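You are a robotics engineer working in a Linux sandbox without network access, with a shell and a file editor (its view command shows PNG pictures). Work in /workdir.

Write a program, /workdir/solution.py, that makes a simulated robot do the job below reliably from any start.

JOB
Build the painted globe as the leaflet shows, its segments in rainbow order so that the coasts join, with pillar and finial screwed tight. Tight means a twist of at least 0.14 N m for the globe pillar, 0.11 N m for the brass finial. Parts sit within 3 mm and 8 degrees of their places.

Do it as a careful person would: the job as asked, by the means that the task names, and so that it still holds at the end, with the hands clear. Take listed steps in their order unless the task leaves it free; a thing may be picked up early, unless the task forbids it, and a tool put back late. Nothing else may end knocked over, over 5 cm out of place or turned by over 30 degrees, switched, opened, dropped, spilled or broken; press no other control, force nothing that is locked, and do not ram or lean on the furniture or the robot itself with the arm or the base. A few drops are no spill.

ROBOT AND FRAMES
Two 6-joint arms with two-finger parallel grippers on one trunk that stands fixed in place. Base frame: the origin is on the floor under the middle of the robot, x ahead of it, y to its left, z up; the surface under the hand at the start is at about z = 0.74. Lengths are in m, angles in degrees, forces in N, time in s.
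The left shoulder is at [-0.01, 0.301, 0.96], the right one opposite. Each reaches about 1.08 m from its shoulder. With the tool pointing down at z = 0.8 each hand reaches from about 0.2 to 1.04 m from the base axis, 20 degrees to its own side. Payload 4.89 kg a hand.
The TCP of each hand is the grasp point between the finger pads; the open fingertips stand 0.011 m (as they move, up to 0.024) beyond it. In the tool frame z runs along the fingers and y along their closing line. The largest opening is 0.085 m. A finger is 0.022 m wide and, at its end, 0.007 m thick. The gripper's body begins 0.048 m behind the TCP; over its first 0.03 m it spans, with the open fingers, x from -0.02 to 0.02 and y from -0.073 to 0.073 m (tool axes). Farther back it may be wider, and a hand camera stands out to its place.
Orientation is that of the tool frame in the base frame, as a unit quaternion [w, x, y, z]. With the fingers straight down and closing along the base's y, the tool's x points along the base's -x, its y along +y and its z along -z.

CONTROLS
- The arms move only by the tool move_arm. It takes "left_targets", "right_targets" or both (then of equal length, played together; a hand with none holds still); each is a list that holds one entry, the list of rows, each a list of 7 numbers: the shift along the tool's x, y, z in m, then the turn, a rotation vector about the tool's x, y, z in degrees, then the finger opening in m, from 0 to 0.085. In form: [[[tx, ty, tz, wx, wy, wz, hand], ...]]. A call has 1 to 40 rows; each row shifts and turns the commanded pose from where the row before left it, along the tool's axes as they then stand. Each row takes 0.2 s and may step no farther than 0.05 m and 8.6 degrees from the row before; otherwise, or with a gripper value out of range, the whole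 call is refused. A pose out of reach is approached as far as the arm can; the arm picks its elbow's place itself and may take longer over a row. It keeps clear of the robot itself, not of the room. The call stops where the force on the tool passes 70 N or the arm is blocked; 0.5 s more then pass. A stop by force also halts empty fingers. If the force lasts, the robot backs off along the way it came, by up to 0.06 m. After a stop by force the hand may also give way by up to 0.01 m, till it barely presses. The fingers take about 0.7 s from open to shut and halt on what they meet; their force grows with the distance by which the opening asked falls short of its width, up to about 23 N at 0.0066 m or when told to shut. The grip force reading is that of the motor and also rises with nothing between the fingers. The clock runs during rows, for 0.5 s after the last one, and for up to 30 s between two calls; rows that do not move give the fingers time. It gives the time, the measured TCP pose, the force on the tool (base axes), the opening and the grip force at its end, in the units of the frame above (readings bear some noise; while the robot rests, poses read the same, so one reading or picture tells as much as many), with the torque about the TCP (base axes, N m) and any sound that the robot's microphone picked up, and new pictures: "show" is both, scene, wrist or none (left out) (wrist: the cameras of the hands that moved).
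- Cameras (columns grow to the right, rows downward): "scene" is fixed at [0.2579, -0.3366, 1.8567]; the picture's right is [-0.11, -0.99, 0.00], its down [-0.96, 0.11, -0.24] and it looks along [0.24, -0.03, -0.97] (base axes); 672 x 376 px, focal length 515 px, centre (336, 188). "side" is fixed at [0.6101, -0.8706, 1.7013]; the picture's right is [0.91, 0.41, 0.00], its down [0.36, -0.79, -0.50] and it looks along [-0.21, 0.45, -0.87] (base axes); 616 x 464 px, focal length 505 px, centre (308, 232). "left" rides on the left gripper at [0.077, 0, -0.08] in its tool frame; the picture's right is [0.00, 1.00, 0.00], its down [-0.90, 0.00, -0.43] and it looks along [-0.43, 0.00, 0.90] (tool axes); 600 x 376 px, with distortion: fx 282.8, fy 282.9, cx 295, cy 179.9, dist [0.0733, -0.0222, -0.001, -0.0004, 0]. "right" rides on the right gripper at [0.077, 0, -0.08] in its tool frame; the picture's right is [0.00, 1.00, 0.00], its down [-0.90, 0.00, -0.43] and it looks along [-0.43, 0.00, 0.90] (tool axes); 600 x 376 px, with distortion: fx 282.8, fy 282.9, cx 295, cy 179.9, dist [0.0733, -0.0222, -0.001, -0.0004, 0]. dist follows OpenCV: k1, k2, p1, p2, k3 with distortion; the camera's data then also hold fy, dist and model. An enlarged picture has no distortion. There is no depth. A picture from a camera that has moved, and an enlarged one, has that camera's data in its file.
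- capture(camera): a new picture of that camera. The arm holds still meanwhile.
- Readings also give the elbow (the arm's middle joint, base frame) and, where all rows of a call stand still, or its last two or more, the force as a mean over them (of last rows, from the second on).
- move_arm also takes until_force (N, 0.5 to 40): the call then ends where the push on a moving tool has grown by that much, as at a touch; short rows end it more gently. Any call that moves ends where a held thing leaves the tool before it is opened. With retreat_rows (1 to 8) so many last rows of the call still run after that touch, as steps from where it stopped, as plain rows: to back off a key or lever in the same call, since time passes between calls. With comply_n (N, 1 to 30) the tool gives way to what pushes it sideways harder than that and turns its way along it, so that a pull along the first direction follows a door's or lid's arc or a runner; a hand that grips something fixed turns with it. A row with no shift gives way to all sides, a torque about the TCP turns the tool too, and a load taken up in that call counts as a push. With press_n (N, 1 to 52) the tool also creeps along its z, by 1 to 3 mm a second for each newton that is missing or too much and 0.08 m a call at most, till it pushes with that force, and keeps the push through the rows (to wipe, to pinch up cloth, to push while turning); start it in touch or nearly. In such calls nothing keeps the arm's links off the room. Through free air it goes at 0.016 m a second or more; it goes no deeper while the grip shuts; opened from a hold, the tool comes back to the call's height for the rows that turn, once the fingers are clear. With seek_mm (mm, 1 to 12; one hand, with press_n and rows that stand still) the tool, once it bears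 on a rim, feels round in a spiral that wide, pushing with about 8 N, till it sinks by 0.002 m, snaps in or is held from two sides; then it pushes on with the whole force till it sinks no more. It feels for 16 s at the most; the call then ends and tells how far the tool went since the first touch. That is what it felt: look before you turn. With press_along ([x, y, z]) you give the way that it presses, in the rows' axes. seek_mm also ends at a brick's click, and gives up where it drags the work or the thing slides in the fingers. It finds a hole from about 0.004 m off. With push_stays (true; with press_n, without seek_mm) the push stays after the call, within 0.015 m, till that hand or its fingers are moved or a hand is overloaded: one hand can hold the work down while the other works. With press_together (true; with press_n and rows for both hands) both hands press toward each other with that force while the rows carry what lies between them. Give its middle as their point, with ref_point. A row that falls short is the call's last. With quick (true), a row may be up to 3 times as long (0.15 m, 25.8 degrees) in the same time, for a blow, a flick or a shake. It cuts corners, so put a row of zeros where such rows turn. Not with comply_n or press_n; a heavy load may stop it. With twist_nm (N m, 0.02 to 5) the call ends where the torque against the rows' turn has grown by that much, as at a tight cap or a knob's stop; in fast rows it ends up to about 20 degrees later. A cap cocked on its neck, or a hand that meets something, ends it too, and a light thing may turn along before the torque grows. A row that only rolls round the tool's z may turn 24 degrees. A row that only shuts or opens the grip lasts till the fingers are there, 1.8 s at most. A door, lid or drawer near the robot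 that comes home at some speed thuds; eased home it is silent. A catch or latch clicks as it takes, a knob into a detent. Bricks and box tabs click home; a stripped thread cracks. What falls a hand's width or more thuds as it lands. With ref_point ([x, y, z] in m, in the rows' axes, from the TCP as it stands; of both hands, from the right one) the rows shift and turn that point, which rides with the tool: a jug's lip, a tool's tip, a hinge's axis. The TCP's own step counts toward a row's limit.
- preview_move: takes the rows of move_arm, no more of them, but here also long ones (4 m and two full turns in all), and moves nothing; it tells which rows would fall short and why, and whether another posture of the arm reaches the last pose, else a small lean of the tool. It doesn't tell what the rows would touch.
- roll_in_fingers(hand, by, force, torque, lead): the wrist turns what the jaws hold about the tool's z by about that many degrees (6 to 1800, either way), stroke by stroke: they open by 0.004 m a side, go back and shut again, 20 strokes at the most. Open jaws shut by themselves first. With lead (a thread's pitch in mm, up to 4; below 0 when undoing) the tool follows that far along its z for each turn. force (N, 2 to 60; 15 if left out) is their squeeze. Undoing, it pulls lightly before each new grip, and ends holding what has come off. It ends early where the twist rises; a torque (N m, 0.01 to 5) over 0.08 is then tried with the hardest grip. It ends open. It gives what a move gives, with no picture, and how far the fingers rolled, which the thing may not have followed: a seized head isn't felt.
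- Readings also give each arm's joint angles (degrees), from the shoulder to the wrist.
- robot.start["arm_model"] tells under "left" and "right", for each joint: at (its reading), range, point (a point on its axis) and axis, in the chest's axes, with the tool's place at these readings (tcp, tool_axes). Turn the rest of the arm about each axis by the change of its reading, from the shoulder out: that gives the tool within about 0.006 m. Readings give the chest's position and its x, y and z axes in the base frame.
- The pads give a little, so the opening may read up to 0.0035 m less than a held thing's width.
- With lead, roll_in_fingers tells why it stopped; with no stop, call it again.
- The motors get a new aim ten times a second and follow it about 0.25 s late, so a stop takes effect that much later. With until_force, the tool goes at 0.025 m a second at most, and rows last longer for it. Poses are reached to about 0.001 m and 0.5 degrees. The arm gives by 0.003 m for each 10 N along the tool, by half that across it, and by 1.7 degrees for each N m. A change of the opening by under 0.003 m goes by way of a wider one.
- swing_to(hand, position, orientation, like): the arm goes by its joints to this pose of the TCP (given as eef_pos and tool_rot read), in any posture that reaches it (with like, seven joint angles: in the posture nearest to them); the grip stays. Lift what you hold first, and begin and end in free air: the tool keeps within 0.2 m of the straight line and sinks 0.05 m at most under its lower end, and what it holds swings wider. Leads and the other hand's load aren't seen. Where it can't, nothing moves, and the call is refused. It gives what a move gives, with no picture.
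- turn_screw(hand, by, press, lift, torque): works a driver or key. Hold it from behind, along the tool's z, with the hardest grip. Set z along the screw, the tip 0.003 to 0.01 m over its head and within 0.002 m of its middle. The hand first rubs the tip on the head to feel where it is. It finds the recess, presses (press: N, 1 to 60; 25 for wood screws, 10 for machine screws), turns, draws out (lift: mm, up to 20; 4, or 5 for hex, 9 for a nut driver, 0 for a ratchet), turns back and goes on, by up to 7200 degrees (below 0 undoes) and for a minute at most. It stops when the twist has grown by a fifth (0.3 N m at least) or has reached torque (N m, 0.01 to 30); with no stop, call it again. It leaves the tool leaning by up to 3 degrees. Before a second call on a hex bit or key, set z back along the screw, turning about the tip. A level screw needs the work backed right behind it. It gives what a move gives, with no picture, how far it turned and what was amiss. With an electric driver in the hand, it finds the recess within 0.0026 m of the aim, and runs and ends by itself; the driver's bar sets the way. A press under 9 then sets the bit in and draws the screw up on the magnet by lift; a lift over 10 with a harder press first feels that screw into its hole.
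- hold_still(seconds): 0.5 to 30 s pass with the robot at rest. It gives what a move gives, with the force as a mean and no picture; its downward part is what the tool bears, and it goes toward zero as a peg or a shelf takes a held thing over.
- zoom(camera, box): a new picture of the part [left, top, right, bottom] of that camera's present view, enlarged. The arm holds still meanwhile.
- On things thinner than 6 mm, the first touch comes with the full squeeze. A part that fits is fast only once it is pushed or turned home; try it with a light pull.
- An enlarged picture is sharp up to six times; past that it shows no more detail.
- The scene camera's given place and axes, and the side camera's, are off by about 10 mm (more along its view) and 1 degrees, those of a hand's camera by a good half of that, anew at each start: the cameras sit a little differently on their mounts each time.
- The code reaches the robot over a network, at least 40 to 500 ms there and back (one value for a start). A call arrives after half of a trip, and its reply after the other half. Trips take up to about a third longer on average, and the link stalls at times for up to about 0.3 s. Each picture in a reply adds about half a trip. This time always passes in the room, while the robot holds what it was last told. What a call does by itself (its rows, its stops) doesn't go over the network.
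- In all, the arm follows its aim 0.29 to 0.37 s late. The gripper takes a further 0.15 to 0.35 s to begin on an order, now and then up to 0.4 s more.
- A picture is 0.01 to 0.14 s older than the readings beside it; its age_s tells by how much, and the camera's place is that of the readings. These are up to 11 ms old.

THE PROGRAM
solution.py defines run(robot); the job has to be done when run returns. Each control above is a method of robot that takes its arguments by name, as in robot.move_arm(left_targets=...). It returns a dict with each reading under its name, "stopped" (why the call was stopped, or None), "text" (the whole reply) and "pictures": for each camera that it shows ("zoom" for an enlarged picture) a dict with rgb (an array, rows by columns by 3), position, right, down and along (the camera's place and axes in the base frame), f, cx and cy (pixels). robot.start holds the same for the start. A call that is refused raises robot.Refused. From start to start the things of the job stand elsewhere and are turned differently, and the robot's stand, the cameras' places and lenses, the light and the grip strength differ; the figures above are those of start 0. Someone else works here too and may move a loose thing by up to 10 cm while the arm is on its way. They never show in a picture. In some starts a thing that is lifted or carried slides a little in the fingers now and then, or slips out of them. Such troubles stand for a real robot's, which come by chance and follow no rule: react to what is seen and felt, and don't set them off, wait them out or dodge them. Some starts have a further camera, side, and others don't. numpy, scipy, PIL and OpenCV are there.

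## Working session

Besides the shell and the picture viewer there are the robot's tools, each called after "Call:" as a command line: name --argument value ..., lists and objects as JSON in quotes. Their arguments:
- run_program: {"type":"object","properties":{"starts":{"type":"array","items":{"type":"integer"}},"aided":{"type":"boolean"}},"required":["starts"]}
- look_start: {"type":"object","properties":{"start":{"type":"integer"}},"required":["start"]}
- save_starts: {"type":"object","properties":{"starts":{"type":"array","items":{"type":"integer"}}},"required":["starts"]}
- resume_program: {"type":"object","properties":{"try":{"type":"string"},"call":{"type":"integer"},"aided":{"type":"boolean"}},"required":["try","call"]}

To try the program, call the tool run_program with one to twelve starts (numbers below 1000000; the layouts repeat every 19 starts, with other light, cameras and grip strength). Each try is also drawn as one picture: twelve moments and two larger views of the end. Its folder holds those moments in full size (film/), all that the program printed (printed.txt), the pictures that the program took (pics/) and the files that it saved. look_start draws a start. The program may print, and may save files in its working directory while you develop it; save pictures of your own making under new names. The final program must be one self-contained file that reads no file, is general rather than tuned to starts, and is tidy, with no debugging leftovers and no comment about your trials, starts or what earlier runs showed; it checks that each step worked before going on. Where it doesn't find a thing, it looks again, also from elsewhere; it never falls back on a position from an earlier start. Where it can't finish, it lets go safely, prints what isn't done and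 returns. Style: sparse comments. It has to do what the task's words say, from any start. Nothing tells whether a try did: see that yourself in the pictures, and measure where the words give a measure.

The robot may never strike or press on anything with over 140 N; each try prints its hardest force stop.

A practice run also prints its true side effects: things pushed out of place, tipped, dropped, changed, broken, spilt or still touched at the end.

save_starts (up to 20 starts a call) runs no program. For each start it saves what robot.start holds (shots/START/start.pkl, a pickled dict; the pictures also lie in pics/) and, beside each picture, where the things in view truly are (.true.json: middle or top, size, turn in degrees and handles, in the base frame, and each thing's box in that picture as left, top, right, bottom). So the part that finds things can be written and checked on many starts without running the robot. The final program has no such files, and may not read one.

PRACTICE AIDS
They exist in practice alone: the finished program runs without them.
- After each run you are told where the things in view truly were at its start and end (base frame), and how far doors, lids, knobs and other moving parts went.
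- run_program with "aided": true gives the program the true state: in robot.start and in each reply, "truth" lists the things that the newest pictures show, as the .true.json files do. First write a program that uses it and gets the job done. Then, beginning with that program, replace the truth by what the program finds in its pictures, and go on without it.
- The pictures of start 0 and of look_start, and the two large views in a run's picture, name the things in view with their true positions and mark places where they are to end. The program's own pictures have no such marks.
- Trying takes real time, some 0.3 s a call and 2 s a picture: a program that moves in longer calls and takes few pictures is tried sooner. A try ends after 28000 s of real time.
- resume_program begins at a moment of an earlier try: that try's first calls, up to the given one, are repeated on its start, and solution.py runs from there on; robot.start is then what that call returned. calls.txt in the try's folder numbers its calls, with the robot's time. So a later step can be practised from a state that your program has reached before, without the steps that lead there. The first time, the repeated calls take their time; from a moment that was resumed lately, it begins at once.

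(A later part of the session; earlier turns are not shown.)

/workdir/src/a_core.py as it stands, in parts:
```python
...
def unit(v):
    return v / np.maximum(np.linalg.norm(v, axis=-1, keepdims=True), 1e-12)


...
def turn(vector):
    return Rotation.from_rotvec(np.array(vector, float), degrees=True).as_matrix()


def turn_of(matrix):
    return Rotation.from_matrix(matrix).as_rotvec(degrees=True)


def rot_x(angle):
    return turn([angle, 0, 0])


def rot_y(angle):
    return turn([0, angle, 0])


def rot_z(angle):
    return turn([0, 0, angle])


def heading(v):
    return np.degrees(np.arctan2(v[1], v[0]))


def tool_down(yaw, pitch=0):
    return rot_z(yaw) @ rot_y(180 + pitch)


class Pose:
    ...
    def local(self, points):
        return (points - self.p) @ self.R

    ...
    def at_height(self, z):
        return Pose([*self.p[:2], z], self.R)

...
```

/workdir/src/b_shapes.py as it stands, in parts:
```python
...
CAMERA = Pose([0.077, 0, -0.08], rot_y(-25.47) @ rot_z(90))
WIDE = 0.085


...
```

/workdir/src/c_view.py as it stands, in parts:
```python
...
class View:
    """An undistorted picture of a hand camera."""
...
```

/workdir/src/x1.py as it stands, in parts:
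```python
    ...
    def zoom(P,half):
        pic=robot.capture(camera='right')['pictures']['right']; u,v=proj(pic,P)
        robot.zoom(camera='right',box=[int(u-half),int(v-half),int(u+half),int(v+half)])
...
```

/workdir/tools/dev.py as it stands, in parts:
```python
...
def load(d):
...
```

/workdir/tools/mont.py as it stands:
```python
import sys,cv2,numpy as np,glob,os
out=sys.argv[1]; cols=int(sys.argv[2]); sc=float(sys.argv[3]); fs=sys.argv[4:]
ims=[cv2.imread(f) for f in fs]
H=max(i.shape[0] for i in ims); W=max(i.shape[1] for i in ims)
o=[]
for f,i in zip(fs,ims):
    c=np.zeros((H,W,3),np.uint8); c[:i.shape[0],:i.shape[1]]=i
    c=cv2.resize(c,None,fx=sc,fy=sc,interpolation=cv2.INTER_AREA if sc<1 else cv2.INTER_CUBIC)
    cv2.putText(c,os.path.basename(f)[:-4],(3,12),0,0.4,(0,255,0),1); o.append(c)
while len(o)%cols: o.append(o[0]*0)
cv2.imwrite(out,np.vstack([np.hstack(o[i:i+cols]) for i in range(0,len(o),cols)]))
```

```bash
cd /workdir && cat > src/g_arm.py <<'EOF'
# ---------------------------------------------------------------- the arm

class Arm:
    """One arm. Rows are steps from the pose last asked for, so that pose is kept as the aim."""
    UPPER, FORE, SIDESTEP, WRIST, HAND = 0.425, 0.392, 0.134, 0.1, 0.242

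    def __init__(self, robot, side):
        self.robot, self.side, self.reply = robot, side, robot.start
        self.base = np.array(robot.start["chest position"]) + robot.start["arm_model"][side]["point"][0]
        self.mount, self.bias, self.opening = Pose(), np.zeros(3), WIDE
        self.bias = self.picture().tool.p - self.pose.p
        self.aim = self.pose

    def reading(self, name):
        return np.array(self.reply[f"{self.side}_{name}"], float)

    @property
    def pose(self):
        w, x, y, z = self.reading("tool_rot")
        return Pose(self.reading("eef_pos") + self.bias, Rotation.from_quat([x, y, z, w]).as_matrix())

    @property
    def width(self):
        return float(self.reading("gripper_width"))

    def picture(self, points=None):
        """The hand camera's whole view, or the part of it that shows the points."""
        box = np.array([0, 0, *PICTURE])
        if points is not None:
            q = (self.pose @ CAMERA @ self.mount).local(points)
            at = LENS_CENTRE + FOCAL * q[:, :2] / np.maximum(q[:, 2:], 0.02)
            low = np.clip(at.min(axis=0) - 6, 0, PICTURE - 60)
            box = np.r_[low, np.clip(at.max(axis=0) + 6, low + 60, PICTURE)]
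        reply = self.robot.zoom(camera=self.side, box=[int(edge) for edge in box])
        return View(reply["pictures"]["zoom"], self.mount, self.width)

    def posture(self, tool):
        """The turns that set the tool's axes and the places of the joints; None if out of reach."""
        wrist = tool.p - self.HAND * tool.R[:, 2] - self.base
        if np.hypot(*wrist[:2]) < 0.22:
            return None
        swing = heading(wrist) - np.degrees(np.arcsin(self.SIDESTEP / np.hypot(*wrist[:2])))
        plane = Pose(self.base, rot_z(swing))
        x, y, z = tool.R.T @ plane.R
        link = unit(np.array([-z[2], 0, z[0]]))
        bend = wrist @ plane.R - self.WRIST * link
        span = np.hypot(bend[0], bend[2])
        roll = np.degrees(np.arctan2(link @ y, -link @ x))
        if not (0.135 < span < 0.806 and abs(roll) < 172 and abs(z[1]) < 0.93 and bend[0] > 0.05):
            return None
        rise = np.arctan2(bend[2], bend[0]) + np.arccos(
            (self.UPPER ** 2 + span ** 2 - self.FORE ** 2) / (2 * self.UPPER * span))
        elbow = self.UPPER * np.array([np.cos(rise), 0, np.sin(rise)])
        turns = np.array([swing, np.degrees(np.arctan2(-link[2], link[0])), np.degrees(np.arcsin(z[1])), roll])
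        return turns, plane([elbow, bend * [1, 0, 1], bend, bend + self.WRIST * link])

    def path(self, start, end):
        """A straight way on which the wrist turns within its range; None if out of reach."""
        a, b = self.posture(start), self.posture(end)
        if not (a and b):
            return None
        count = int(max(np.linalg.norm(end.p - start.p) / 0.03, np.abs(b[0] - a[0]).max() / 7.5)) + 1
        way = []
        for share in np.arange(1, count + 1) / count:
            swing, pitch, lean, roll = a[0] + share * (b[0] - a[0])
            way.append(Pose(start.p + share * (end.p - start.p),
                            rot_z(swing) @ rot_y(pitch) @ rot_x(lean) @ rot_y(180) @ rot_z(roll)))
        return way if all(map(self.posture, way)) else None

    def rows(self, way, step, twist):
        rows = []
        for start, end in zip([self.aim, *way], way):
            change = start.inv() @ end
            turned = turn_of(change.R)
            count = int(max(np.linalg.norm(change.p) / step, np.linalg.norm(turned) / twist) - 1e-6) + 1
            rows += [[*(change.p @ turn(turned * k / count) / count), *(turned / count)] for k in range(count)]
        return rows

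    def targets(self, rows):
        return {f"{self.side}_targets": [[[*map(float, row), float(self.opening)] for row in rows]]}

    def can_follow(self, way):
        """Whether the robot itself finds the way in reach and clear of its own body."""
        try:
            return "short" not in self.robot.preview_move(**self.targets(self.rows(way, 4, 180)))["text"]
        except self.robot.Refused:
            return False

    def move(self, *way, step=0.04, twist=8, **options):
        """Goes through the poses; gives the reason if the robot stopped on the way."""
        rows = self.rows(way, step, twist)
        for first in range(0, len(rows), 40):
            self.reply = self.robot.move_arm(**self.targets(rows[first:first + 40]), **options)
            if self.reply["stopped"]:
                self.aim = self.pose
                return self.reply["stopped"]
        self.aim = way[-1]
        return None

    def grip(self, opening):
        self.opening = opening
        self.move(self.aim)


EOF
cat >> src/b_shapes.py <<'EOF'
EOF
python - <<'EOF'
s=open('/workdir/src/b_shapes.py').read()
s=s.replace("WIDE = 0.085\n","PICTURE, LENS_CENTRE, FOCAL = np.array([600, 376]), np.array([295, 180]), 287\nWIDE = 0.085\n")
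open('/workdir/src/b_shapes.py','w').write(s)
EOF
cat > src/x_survey.py <<'EOF'
import pickle
def viewpoint(eye, yaw, lean):
    R = tool_down(yaw, 15 - lean)
    return Pose(eye - R @ CAMERA.p, R)
SURVEY=[(.42,-.62,0,28),(.42,-.36,0,28),(.42,-.1,0,28),(.42,.14,0,28),(.4,.22,-90,18),(.64,.1,-90,18),(.4,-.08,-90,18),(.7,-.24,-90,18),(.42,-.44,-90,18),
 (.76,-.68,-25,0),(.72,-.8,100,22),(.42,-.68,70,18),(.66,-.44,125,18),(.44,-.28,60,22),(.7,-.08,100,15),(.6,-.05,170,15)]
def run(robot):
    l=Arm(robot,'left'); a=Arm(robot,'right')
    l.move(l.aim.at_height(1.12),Pose([0.38,0.5,1.15],l.aim.R))
    a.move(a.aim.at_height(1.1))
    log=[]; T={}
    def note(r):
        for t in r['truth']: T[t['name'],tuple(np.round(t['centre'],1)) if t['name'] in('leaflet','drying board','black spacer') else 0]=t
    note(robot.start)
    def goto(p):
        w=a.path(a.aim,p)
        if not w: print('no way',p.p); return False
        s=a.move(*w,w[-1])
        if s: print(s)
        e=np.linalg.norm(a.pose.p-p.p)
        if e>0.003: print('off',e,p.p,a.reply['text'][-300:])
        return True
    for x,y,yaw,lean in SURVEY:
        if goto(viewpoint(np.array([x,y,1.19]),yaw,lean)):
            r=robot.zoom(camera='right',box=[0,0,600,376]); note(r); log.append(('survey',{},r['pictures']['zoom']))
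    print(a.posture(a.pose)[0],a.reading('joint angles'),a.posture(a.pose)[1][0],a.reading('elbow'))
    names=[k[0] for k,t in T.items() if 'segment' in k[0] and t['tilt']>3]
    rng=np.random.default_rng(int(abs(a.bias[0])*1e7)%1000)
    names+=list(rng.permutation([k[0] for k,t in T.items() if 'segment' in k[0] and t['tilt']<=3])[:1])+list(rng.permutation(['south cap','north cap','globe pillar','brass finial','weighted globe foot'])[:2])
    for i,n in enumerate(names):
        c=np.array(T[n,0]['centre'])
        for yaw in [-100,0,100][::1 if i%2 else -1]:
            for lean in (30,15,5):
                p=viewpoint(c+rot_z(yaw)@[-np.tan(np.radians(lean)),0,1]*(1.14-c[2]),yaw,lean)
                if a.path(a.aim,p): break
            if not goto(p): continue
            q=(a.pose@CAMERA).local(c); u,v=295+283*q[0]/q[2],180+283*q[1]/q[2]; h=max(32,283*(0.03 if 'finial' in n else 0.08)/q[2])
            r=robot.zoom(camera='right',box=[int(u-h),int(v-h),int(u+h),int(v+h)]); log.append((n,{},r['pictures']['zoom']))
    pickle.dump((log,list(T.values())),open('log.pkl','wb'))
EOF
cat src/[a-w]_*.py src/x_survey.py > solution.py
```

```text
(no output)
```

Call:
run_program --starts '[38]' --aided true

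```text
start 38: the program ran to its end; ended at 138 s after 64 calls; force stops 0; side effects: none; picture: runs/012_start38/film.png
truly, at the start (base frame, m): weighted globe foot middle [0.543, -0.27, 0.757], turned 86.0 degrees; south cap middle [0.389, -0.166, 0.793], turned 9.0 degrees; red globe segment middle [0.797, -0.015, 0.771], turned 22.0 degrees; orange globe segment middle [0.685, -0.66, 0.79], turned 39.0 degrees; yellow globe segment middle [0.375, -0.305, 0.79], turned 90.0 degrees; green globe segment middle [0.66, 0.062, 0.755], turned -146.0 degrees; teal globe segment middle [0.43, -0.652, 0.79], turned 77.0 degrees; blue globe segment middle [0.419, -0.059, 0.799], turned 177.0 degrees; purple globe segment middle [0.335, 0.033, 0.79], turned -58.0 degrees; pink globe segment middle [0.536, -0.666, 0.79], turned -74.0 degrees; north cap middle [0.403, -0.436, 0.761], turned -87.0 degrees; globe pillar middle [0.473, 0.039, 0.84], turned -34.0 degrees; brass finial middle [0.573, -0.143, 0.754], turned -143.0 degrees; drying board middle [0.497, -0.05, 0.749], turned -90.0 degrees; drying board middle [0.497, -0.55, 0.749], turned -90.0 degrees; green tree wheel middle [0.512, 0.15, 0.748], turned -163.0 degrees
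truly, at the end (base frame, m): weighted globe foot middle [0.543, -0.27, 0.757], turned 86.0 degrees; south cap middle [0.389, -0.166, 0.793], turned 9.0 degrees; red globe segment middle [0.797, -0.015, 0.771], turned 22.0 degrees; orange globe segment middle [0.685, -0.66, 0.79], turned 39.0 degrees; yellow globe segment middle [0.375, -0.305, 0.79], turned 90.0 degrees; green globe segment middle [0.66, 0.062, 0.755], turned -146.0 degrees; teal globe segment middle [0.43, -0.652, 0.79], turned 77.0 degrees; blue globe segment middle [0.419, -0.059, 0.799], turned 177.0 degrees; purple globe segment middle [0.335, 0.033, 0.79], turned -58.0 degrees; pink globe segment middle [0.536, -0.666, 0.79], turned -74.0 degrees; north cap middle [0.403, -0.436, 0.761], turned -87.0 degrees; globe pillar middle [0.473, 0.039, 0.84], turned -34.0 degrees; brass finial middle [0.573, -0.143, 0.754], turned -143.0 degrees; green tree wheel middle [0.512, 0.15, 0.748], turned -163.0 degrees; black spacer middle [0.427, 0.13, 0.744], turned -180.0 degrees; roller handle middle [0.467, 0.242, 0.791], turned -152.0 degrees
   1.082655  ] 853
right_finger_force: 0.0
right_joint angles: [37.6, 19.1, 0.0, 80.8, 111.7, 99.2, 36.6]
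right_elbow: [0.1649, -0.3289, 1.3611]
right joints allow a turn about the tool's z of: [130.0, -210.0]
chest position: [-0.0001, 0.0001, 0.9598]
chest axes: [[1.0, 0.0, 0.0], [0.0, 1.0, 0.0], [0.0, 0.0, 1.0]]
off 0.003287473631715445 [ 0.68208771 -0.06326562  1.082655  ] ght_finger_force: 0.2
right_joint angles: [14.2, 27.8, 0.0, 65.5, 94.2, 75.1, -85.4]
right_elbow: [0.2508, -0.3684, 1.3382]
right joints allow a turn about the tool's z of: [260.0, -90.0]
chest position: [-0.0001, 0.0001, 0.9598]
chest axes: [[1.0, 0.0, 0.0001], [0.0, 1.0, 0.0], [-0.0001, 0.0, 1.0]]
off 0.003287705420733142 [ 0.55457875 -0.77136535  1.082655  ] t_finger_force: 0.0
right_joint angles: [-50.8, 20.7, 0.0, 72.3, 79.8, 82.8, -151.7]
right_elbow: [0.1588, -0.5309, 1.3581]
right joints allow a turn about the tool's z of: [320.0, -20.0]
chest position: [-0.0001, 0.0001, 0.9598]
chest axes: [[1.0, -0.0001, 0.0], [0.0001, 1.0, 0.0], [0.0, 0.0, 1.0]]
off 0.0030795348799875803 [ 0.55457875 -0.56063465  1.082655  ] t_finger_force: 0.0
right_joint angles: [-23.6, 1.7, 0.0, 99.4, 104.4, 104.6, 76.0]
right_elbow: [0.0715, -0.4195, 1.3836]
right joints allow a turn about the tool's z of: [100.0, -250.0]
chest position: [-0.0001, 0.0001, 0.9598]
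chest axes: [[1.0, 0.0, 0.0], [0.0, 1.0, 0.0001], [0.0, -0.0001, 1.0]]
off 0.004209902345499148 [ 0.5648872  -0.14587154  1.082655  ] ht_finger_force: 0.0
right_joint angles: [20.7, 15.8, 0.0, 79.9, 87.8, 102.7, 121.7]
right_elbow: [0.1653, -0.3741, 1.3678]
right joints allow a turn about the tool's z of: [50.0, -290.0]
chest position: [-0.0001, 0.0001, 0.9598]
chest axes: [[1.0, 0.0001, 0.0], [-0.0001, 1.0, 0.0], [0.0, 0.0, 1.0]]
off 0.0033105481813583667 [ 0.48656596 -0.0379364   1.082655  ] 0853
right_finger_force: 0.0
right_joint angles: [22.1, 6.1, 0.0, 94.5, 103.5, 75.2, -77.4]
right_elbow: [0.0998, -0.3983, 1.3818]
right joints allow a turn about the tool's z of: [250.0, -90.0]
chest position: [-0.0001, 0.0001, 0.9598]
chest axes: [[1.0, 0.0, 0.0], [0.0, 1.0, 0.0], [0.0, 0.0, 1.0]]
off 0.0033069523401856073 [0.39487673 0.039      1.082655  ] 0853
right_finger_force: 0.0
right_joint angles: [44.7, 5.4, 0.0, 97.2, 113.2, 100.2, 43.9]
right_elbow: [0.0783, -0.3862, 1.381]
right joints allow a turn about the tool's z of: [130.0, -210.0]
chest position: [-0.0001, 0.0001, 0.9598]
chest axes: [[1.0, 0.0, 0.0], [0.0, 1.0, 0.0], [0.0, 0.0, 1.0]]
```

```bash
cd /workdir && grep -E "^(off|no way|\[)" runs/012_start38/printed.txt | cut -c1-250; head -12 runs/012_start38/calls.txt | cut -c1-400; python tools/mont.py v/a.png 4 0.62 $(ls runs/012_start38/pics/*zoom.png | tail -n +3 | head -16)
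```

```text
off 0.0031646342804567446 [ 0.42       -0.52108135  1.11413951] finger_force: 0.0
no way [ 0.80864223 -0.70268225  1.09279687]
off 0.0030902577956843477 [ 0.70503576 -0.7151336   1.11998025] 853
[  26.72718902    0.23252569    0.27806629 -143.40340337] [  26.8   13.5    0.    79.7   93.1   89.8 -143.3] [ 0.14795393 -0.37556112  1.37320727] [ 0.1438 -0.3715  1.373 ]
off 0.003232935317241661 [ 0.81748361 -0.13116835  1.082655  ] .0853
off 0.003620262374256017 [ 0.79185046 -0.0442045   1.04784447] ght_finger_force: 0.0
off 0.0033424069103568936 [0.66454271 0.087763   1.06      ] ight_finger_force: 0.2
off 0.0035322462432273312 [0.53280196 0.062      1.082655  ] 853
off 0.003287473631715445 [ 0.68208771 -0.06326562  1.082655  ] ght_finger_force: 0.2
off 0.003287705420733142 [ 0.55457875 -0.77136535  1.082655  ] t_finger_force: 0.0
off 0.0030795348799875803 [ 0.55457875 -0.56063465  1.082655  ] t_finger_force: 0.0
off 0.004209902345499148 [ 0.5648872  -0.14587154  1.082655  ] ht_finger_force: 0.0
off 0.0033105481813583667 [ 0.48656596 -0.0379364   1.082655  ] 0853
off 0.0033069523401856073 [0.39487673 0.039      1.082655  ] 0853
1 0.2 s zoom
2 0.8 s zoom
3 5.6 s move_arm
4 7.2 s move_arm
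5 9.6 s move_arm
6 10.0 s zoom
7 13.2 s move_arm
8 13.5 s zoom
9 16.7 s move_arm
10 17.1 s zoom
11 20.2 s move_arm
12 20.7 s zoom
```

View /workdir/v/a.png

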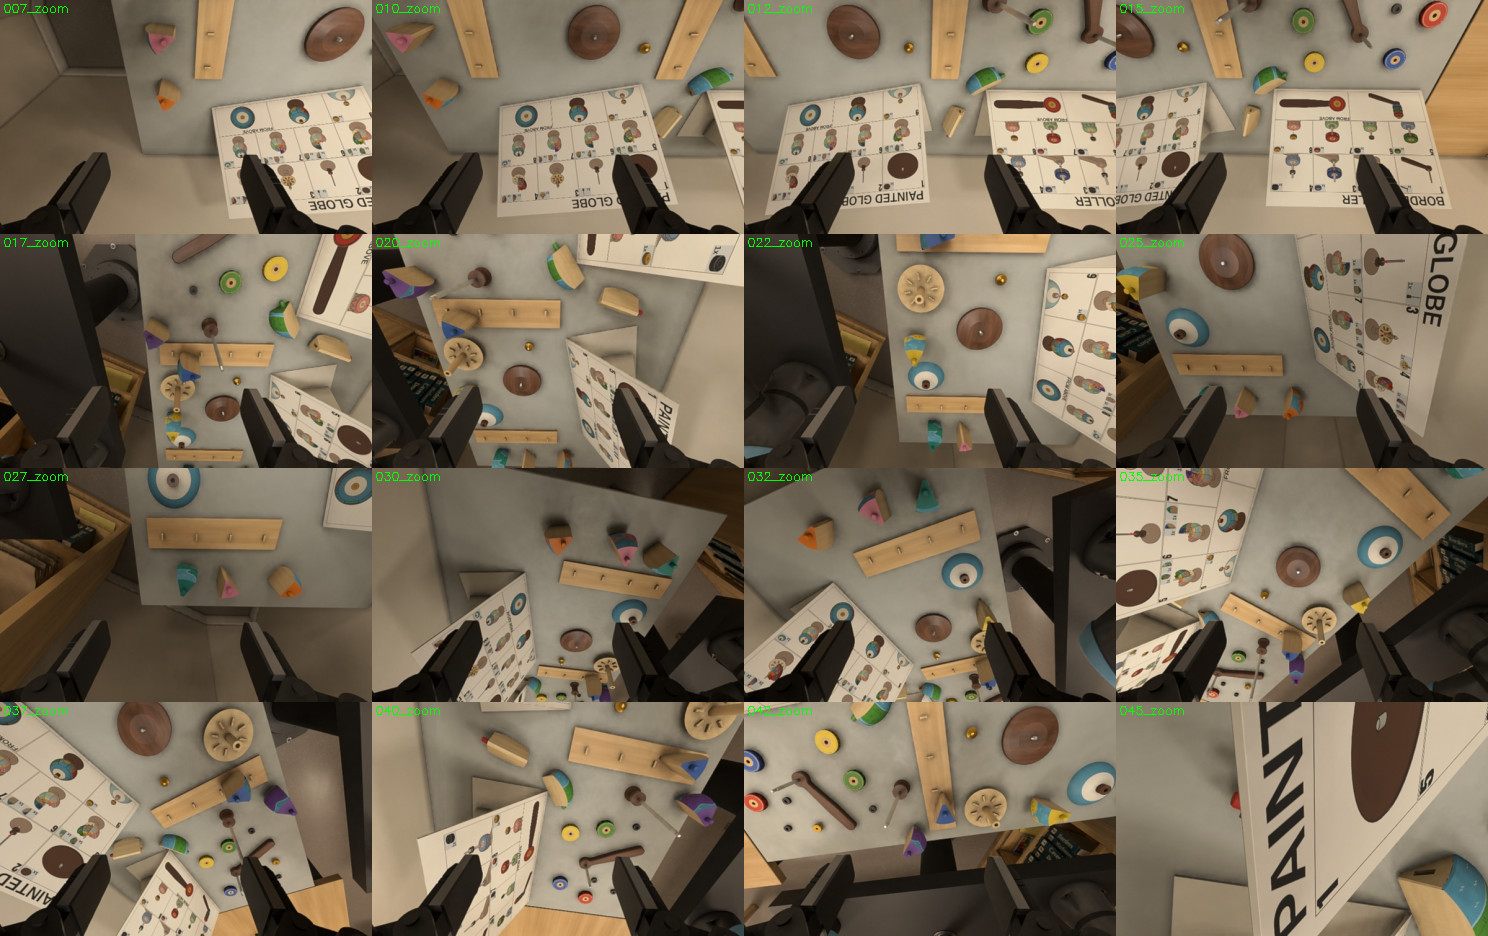

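```bash
cd /workdir && cat > tools/t2.py <<'EOF'
exec(open('tools/dev.py').read()); exec(open('src/x_survey.py').read())
log,T=pickle.load(open('runs/012_start38/log.pkl','rb'))
S=[s for s in SURVEY if s[:2]!=(.76,-.68)]
for (x,y,yaw,lean),(t,L,p) in zip(S,log):
    v=View(p,Pose(),WIDE); g=viewpoint(np.array([x,y,1.19]),yaw,lean)
    print(x,y,yaw,lean,(v.tool.p-g.p)*1000,turn_of(v.tool.R@g.R.T),turn_of(g.R.T@v.tool.R))
S,C,T,m,pts=load('runs/012_start38'); print(m.p*1000,turn_of(m.R),len(pts))
EOF
python tools/t2.py; cat runs/012_start38/pics/000_right.json runs/012_start38/pics/002_zoom.json; ls runs/012_start38/pics | head -12
```

```text
0.42 -0.62 0 28 [ 0.27 -0.91 -0.5 ] [0.12 0.12 0.04] [-0.13  0.12 -0.01]
0.42 -0.36 0 28 [ 0.42 -0.77 -0.87] [ 0.04 -0.02 -0.26] [ 0.01 -0.02  0.26]
0.42 -0.1 0 28 [-0.92  0.36  0.46] [-0.04  0.02 -0.12] [0.07 0.02 0.11]
0.42 0.14 0 28 [-1.34 -0.24  0.54] [-0.04  0.04 -0.12] [0.07 0.04 0.11]
0.4 0.22 -90 18 [-0.39  0.12 -0.72] [-0.06 -0.01 -0.01] [-0.01 -0.06  0.01]
0.64 0.1 -90 18 [ 0.26  0.62 -0.82] [-0.06 -0.03  0.01] [-0.03 -0.06 -0.01]
0.4 -0.08 -90 18 [ 0.61  0.7  -1.  ] [-0.07 -0.    0.01] [-0.   -0.07 -0.01]
0.7 -0.24 -90 18 [ 0.51  0.82 -1.92] [-0.06 -0.01  0.  ] [-0.01 -0.06 -0.  ]
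0.42 -0.44 -90 18 [ 0.94  2.62 -1.31] [-0.06 -0.01  0.02] [-0.01 -0.06 -0.02]
0.72 -0.8 100 22 [ 0.49  2.75 -1.39] [-0.13  0.04 -0.03] [-0.06  0.12  0.04]
0.42 -0.68 70 18 [ 0.92  1.6  -0.16] [ 0.19  0.03 -0.12] [-0.08 -0.17  0.12]
0.66 -0.44 125 18 [ 0.52  2.35 -0.63] [ 0.13  0.14 -0.1 ] [-0.04 -0.19  0.1 ]
0.44 -0.28 60 22 [ 0.95  1.99 -0.46] [ 0.09  0.11 -0.29] [-0.1  -0.02  0.31]
0.7 -0.08 100 15 [ 0.88  1.64 -1.26] [ 0.23  0.15 -0.07] [-0.11 -0.26  0.07]
0.6 -0.05 170 15 [ 0.68  2.51 -1.86] [ 0.15  0.3  -0.  ] [ 0.09 -0.32  0.  ]
[ 5.46 -4.05  0.27] [-0.46 -0.28 -0.81] 1099
{"position": [0.339, -0.5407, 1.0962], "right": [0.0009, 1.0, 0.0011], "down": [0.9025, -0.0013, 0.4306], "along": [0.4306, 0.0006, -0.9025], "f": 282.8, "cx": 295.0, "cy": 179.9, "fy": 282.9, "dist": [0.0733, -0.0222, -0.001, -0.0004, 0], "model": "radial", "age_s": 0.029}{"position": [0.339, -0.5407, 1.0962], "right": [0.0009, 1.0, 0.0011], "down": [0.9025, -0.0013, 0.4306], "along": [0.4306, 0.0006, -0.9025], "f": 290.8, "cx": 295.0, "cy": 180.1, "age_s": 0.034}000_left.json
000_left.png
000_right.json
000_right.png
000_scene.json
000_scene.png
000_side.json
000_side.png
001_zoom.json
001_zoom.png
002_zoom.json
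002_zoom.png
```

```bash
cd /workdir && python - <<'EOF'
import re
s=open('/workdir/src/x_survey.py').read()
a=s.index('SURVEY='); b=s.index('def run')
s=s[:a]+"""SURVEY=[(.36,-.62,0,20),(.36,-.36,0,20),(.36,-.1,0,20),(.36,.14,0,20),(.44,.2,-80,10),(.64,.1,-90,14),(.44,-.08,-80,14),(.7,-.24,-90,14),(.44,-.44,-80,14),
 (.7,-.62,-20,10),(.72,-.76,110,14),(.44,-.68,70,14),(.66,-.44,125,14),(.46,-.28,60,16),(.7,-.08,100,14),(.6,-.05,170,15)]
"""+s[b:]
s=s.replace("if e>0.003: print('off',e,p.p,a.reply['text'][-300:])","if e>0.008: print('off',e,p.p)")
s=s.replace("    print(a.posture(a.pose)[0],a.reading('joint angles'),a.posture(a.pose)[1][0],a.reading('elbow'))\n","")
s=s.replace("[-100,0,100]","[-80,0,80]")
open('/workdir/src/x_survey.py','w').write(s)
s=open('/workdir/src/g_arm.py').read()
s=s.replace("""        self.aim = self.pose

    def reading""","""        self.aim, self.doubt = self.pose, 0.0

    def reading""")
s=s.replace("""                self.aim = self.pose
                return self.reply["stopped"]
        self.aim = way[-1]
        return None
""","""                self.aim, self.doubt = self.pose, 4.0
                return self.reply["stopped"]
        self.aim = way[-1]
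        miss = self.aim.inv() @ self.pose
        if np.linalg.norm(miss.p) > 0.015 or np.linalg.norm(turn_of(miss.R)) > 4:
            self.aim, self.doubt = self.pose, 4.0
            return "the arm fell short"
        shift, turned = np.linalg.norm(np.reshape(rows, (-1, 2, 3)), axis=2).sum(axis=0)
        self.doubt += (shift / 0.15) ** 2 + 0.02
        if shift > MM and np.linalg.norm(self.reading("contact_force")) < 2.8:
            self.doubt /= self.doubt + 1
            self.aim = self.aim @ Pose(self.doubt * miss.p, turn(min(turned / 200, 0.15) * turn_of(miss.R)))
        return None
""")
open('/workdir/src/g_arm.py','w').write(s)
EOF
cat src/[a-w]_*.py src/x_survey.py > solution.py
```

```text
(no output)
```

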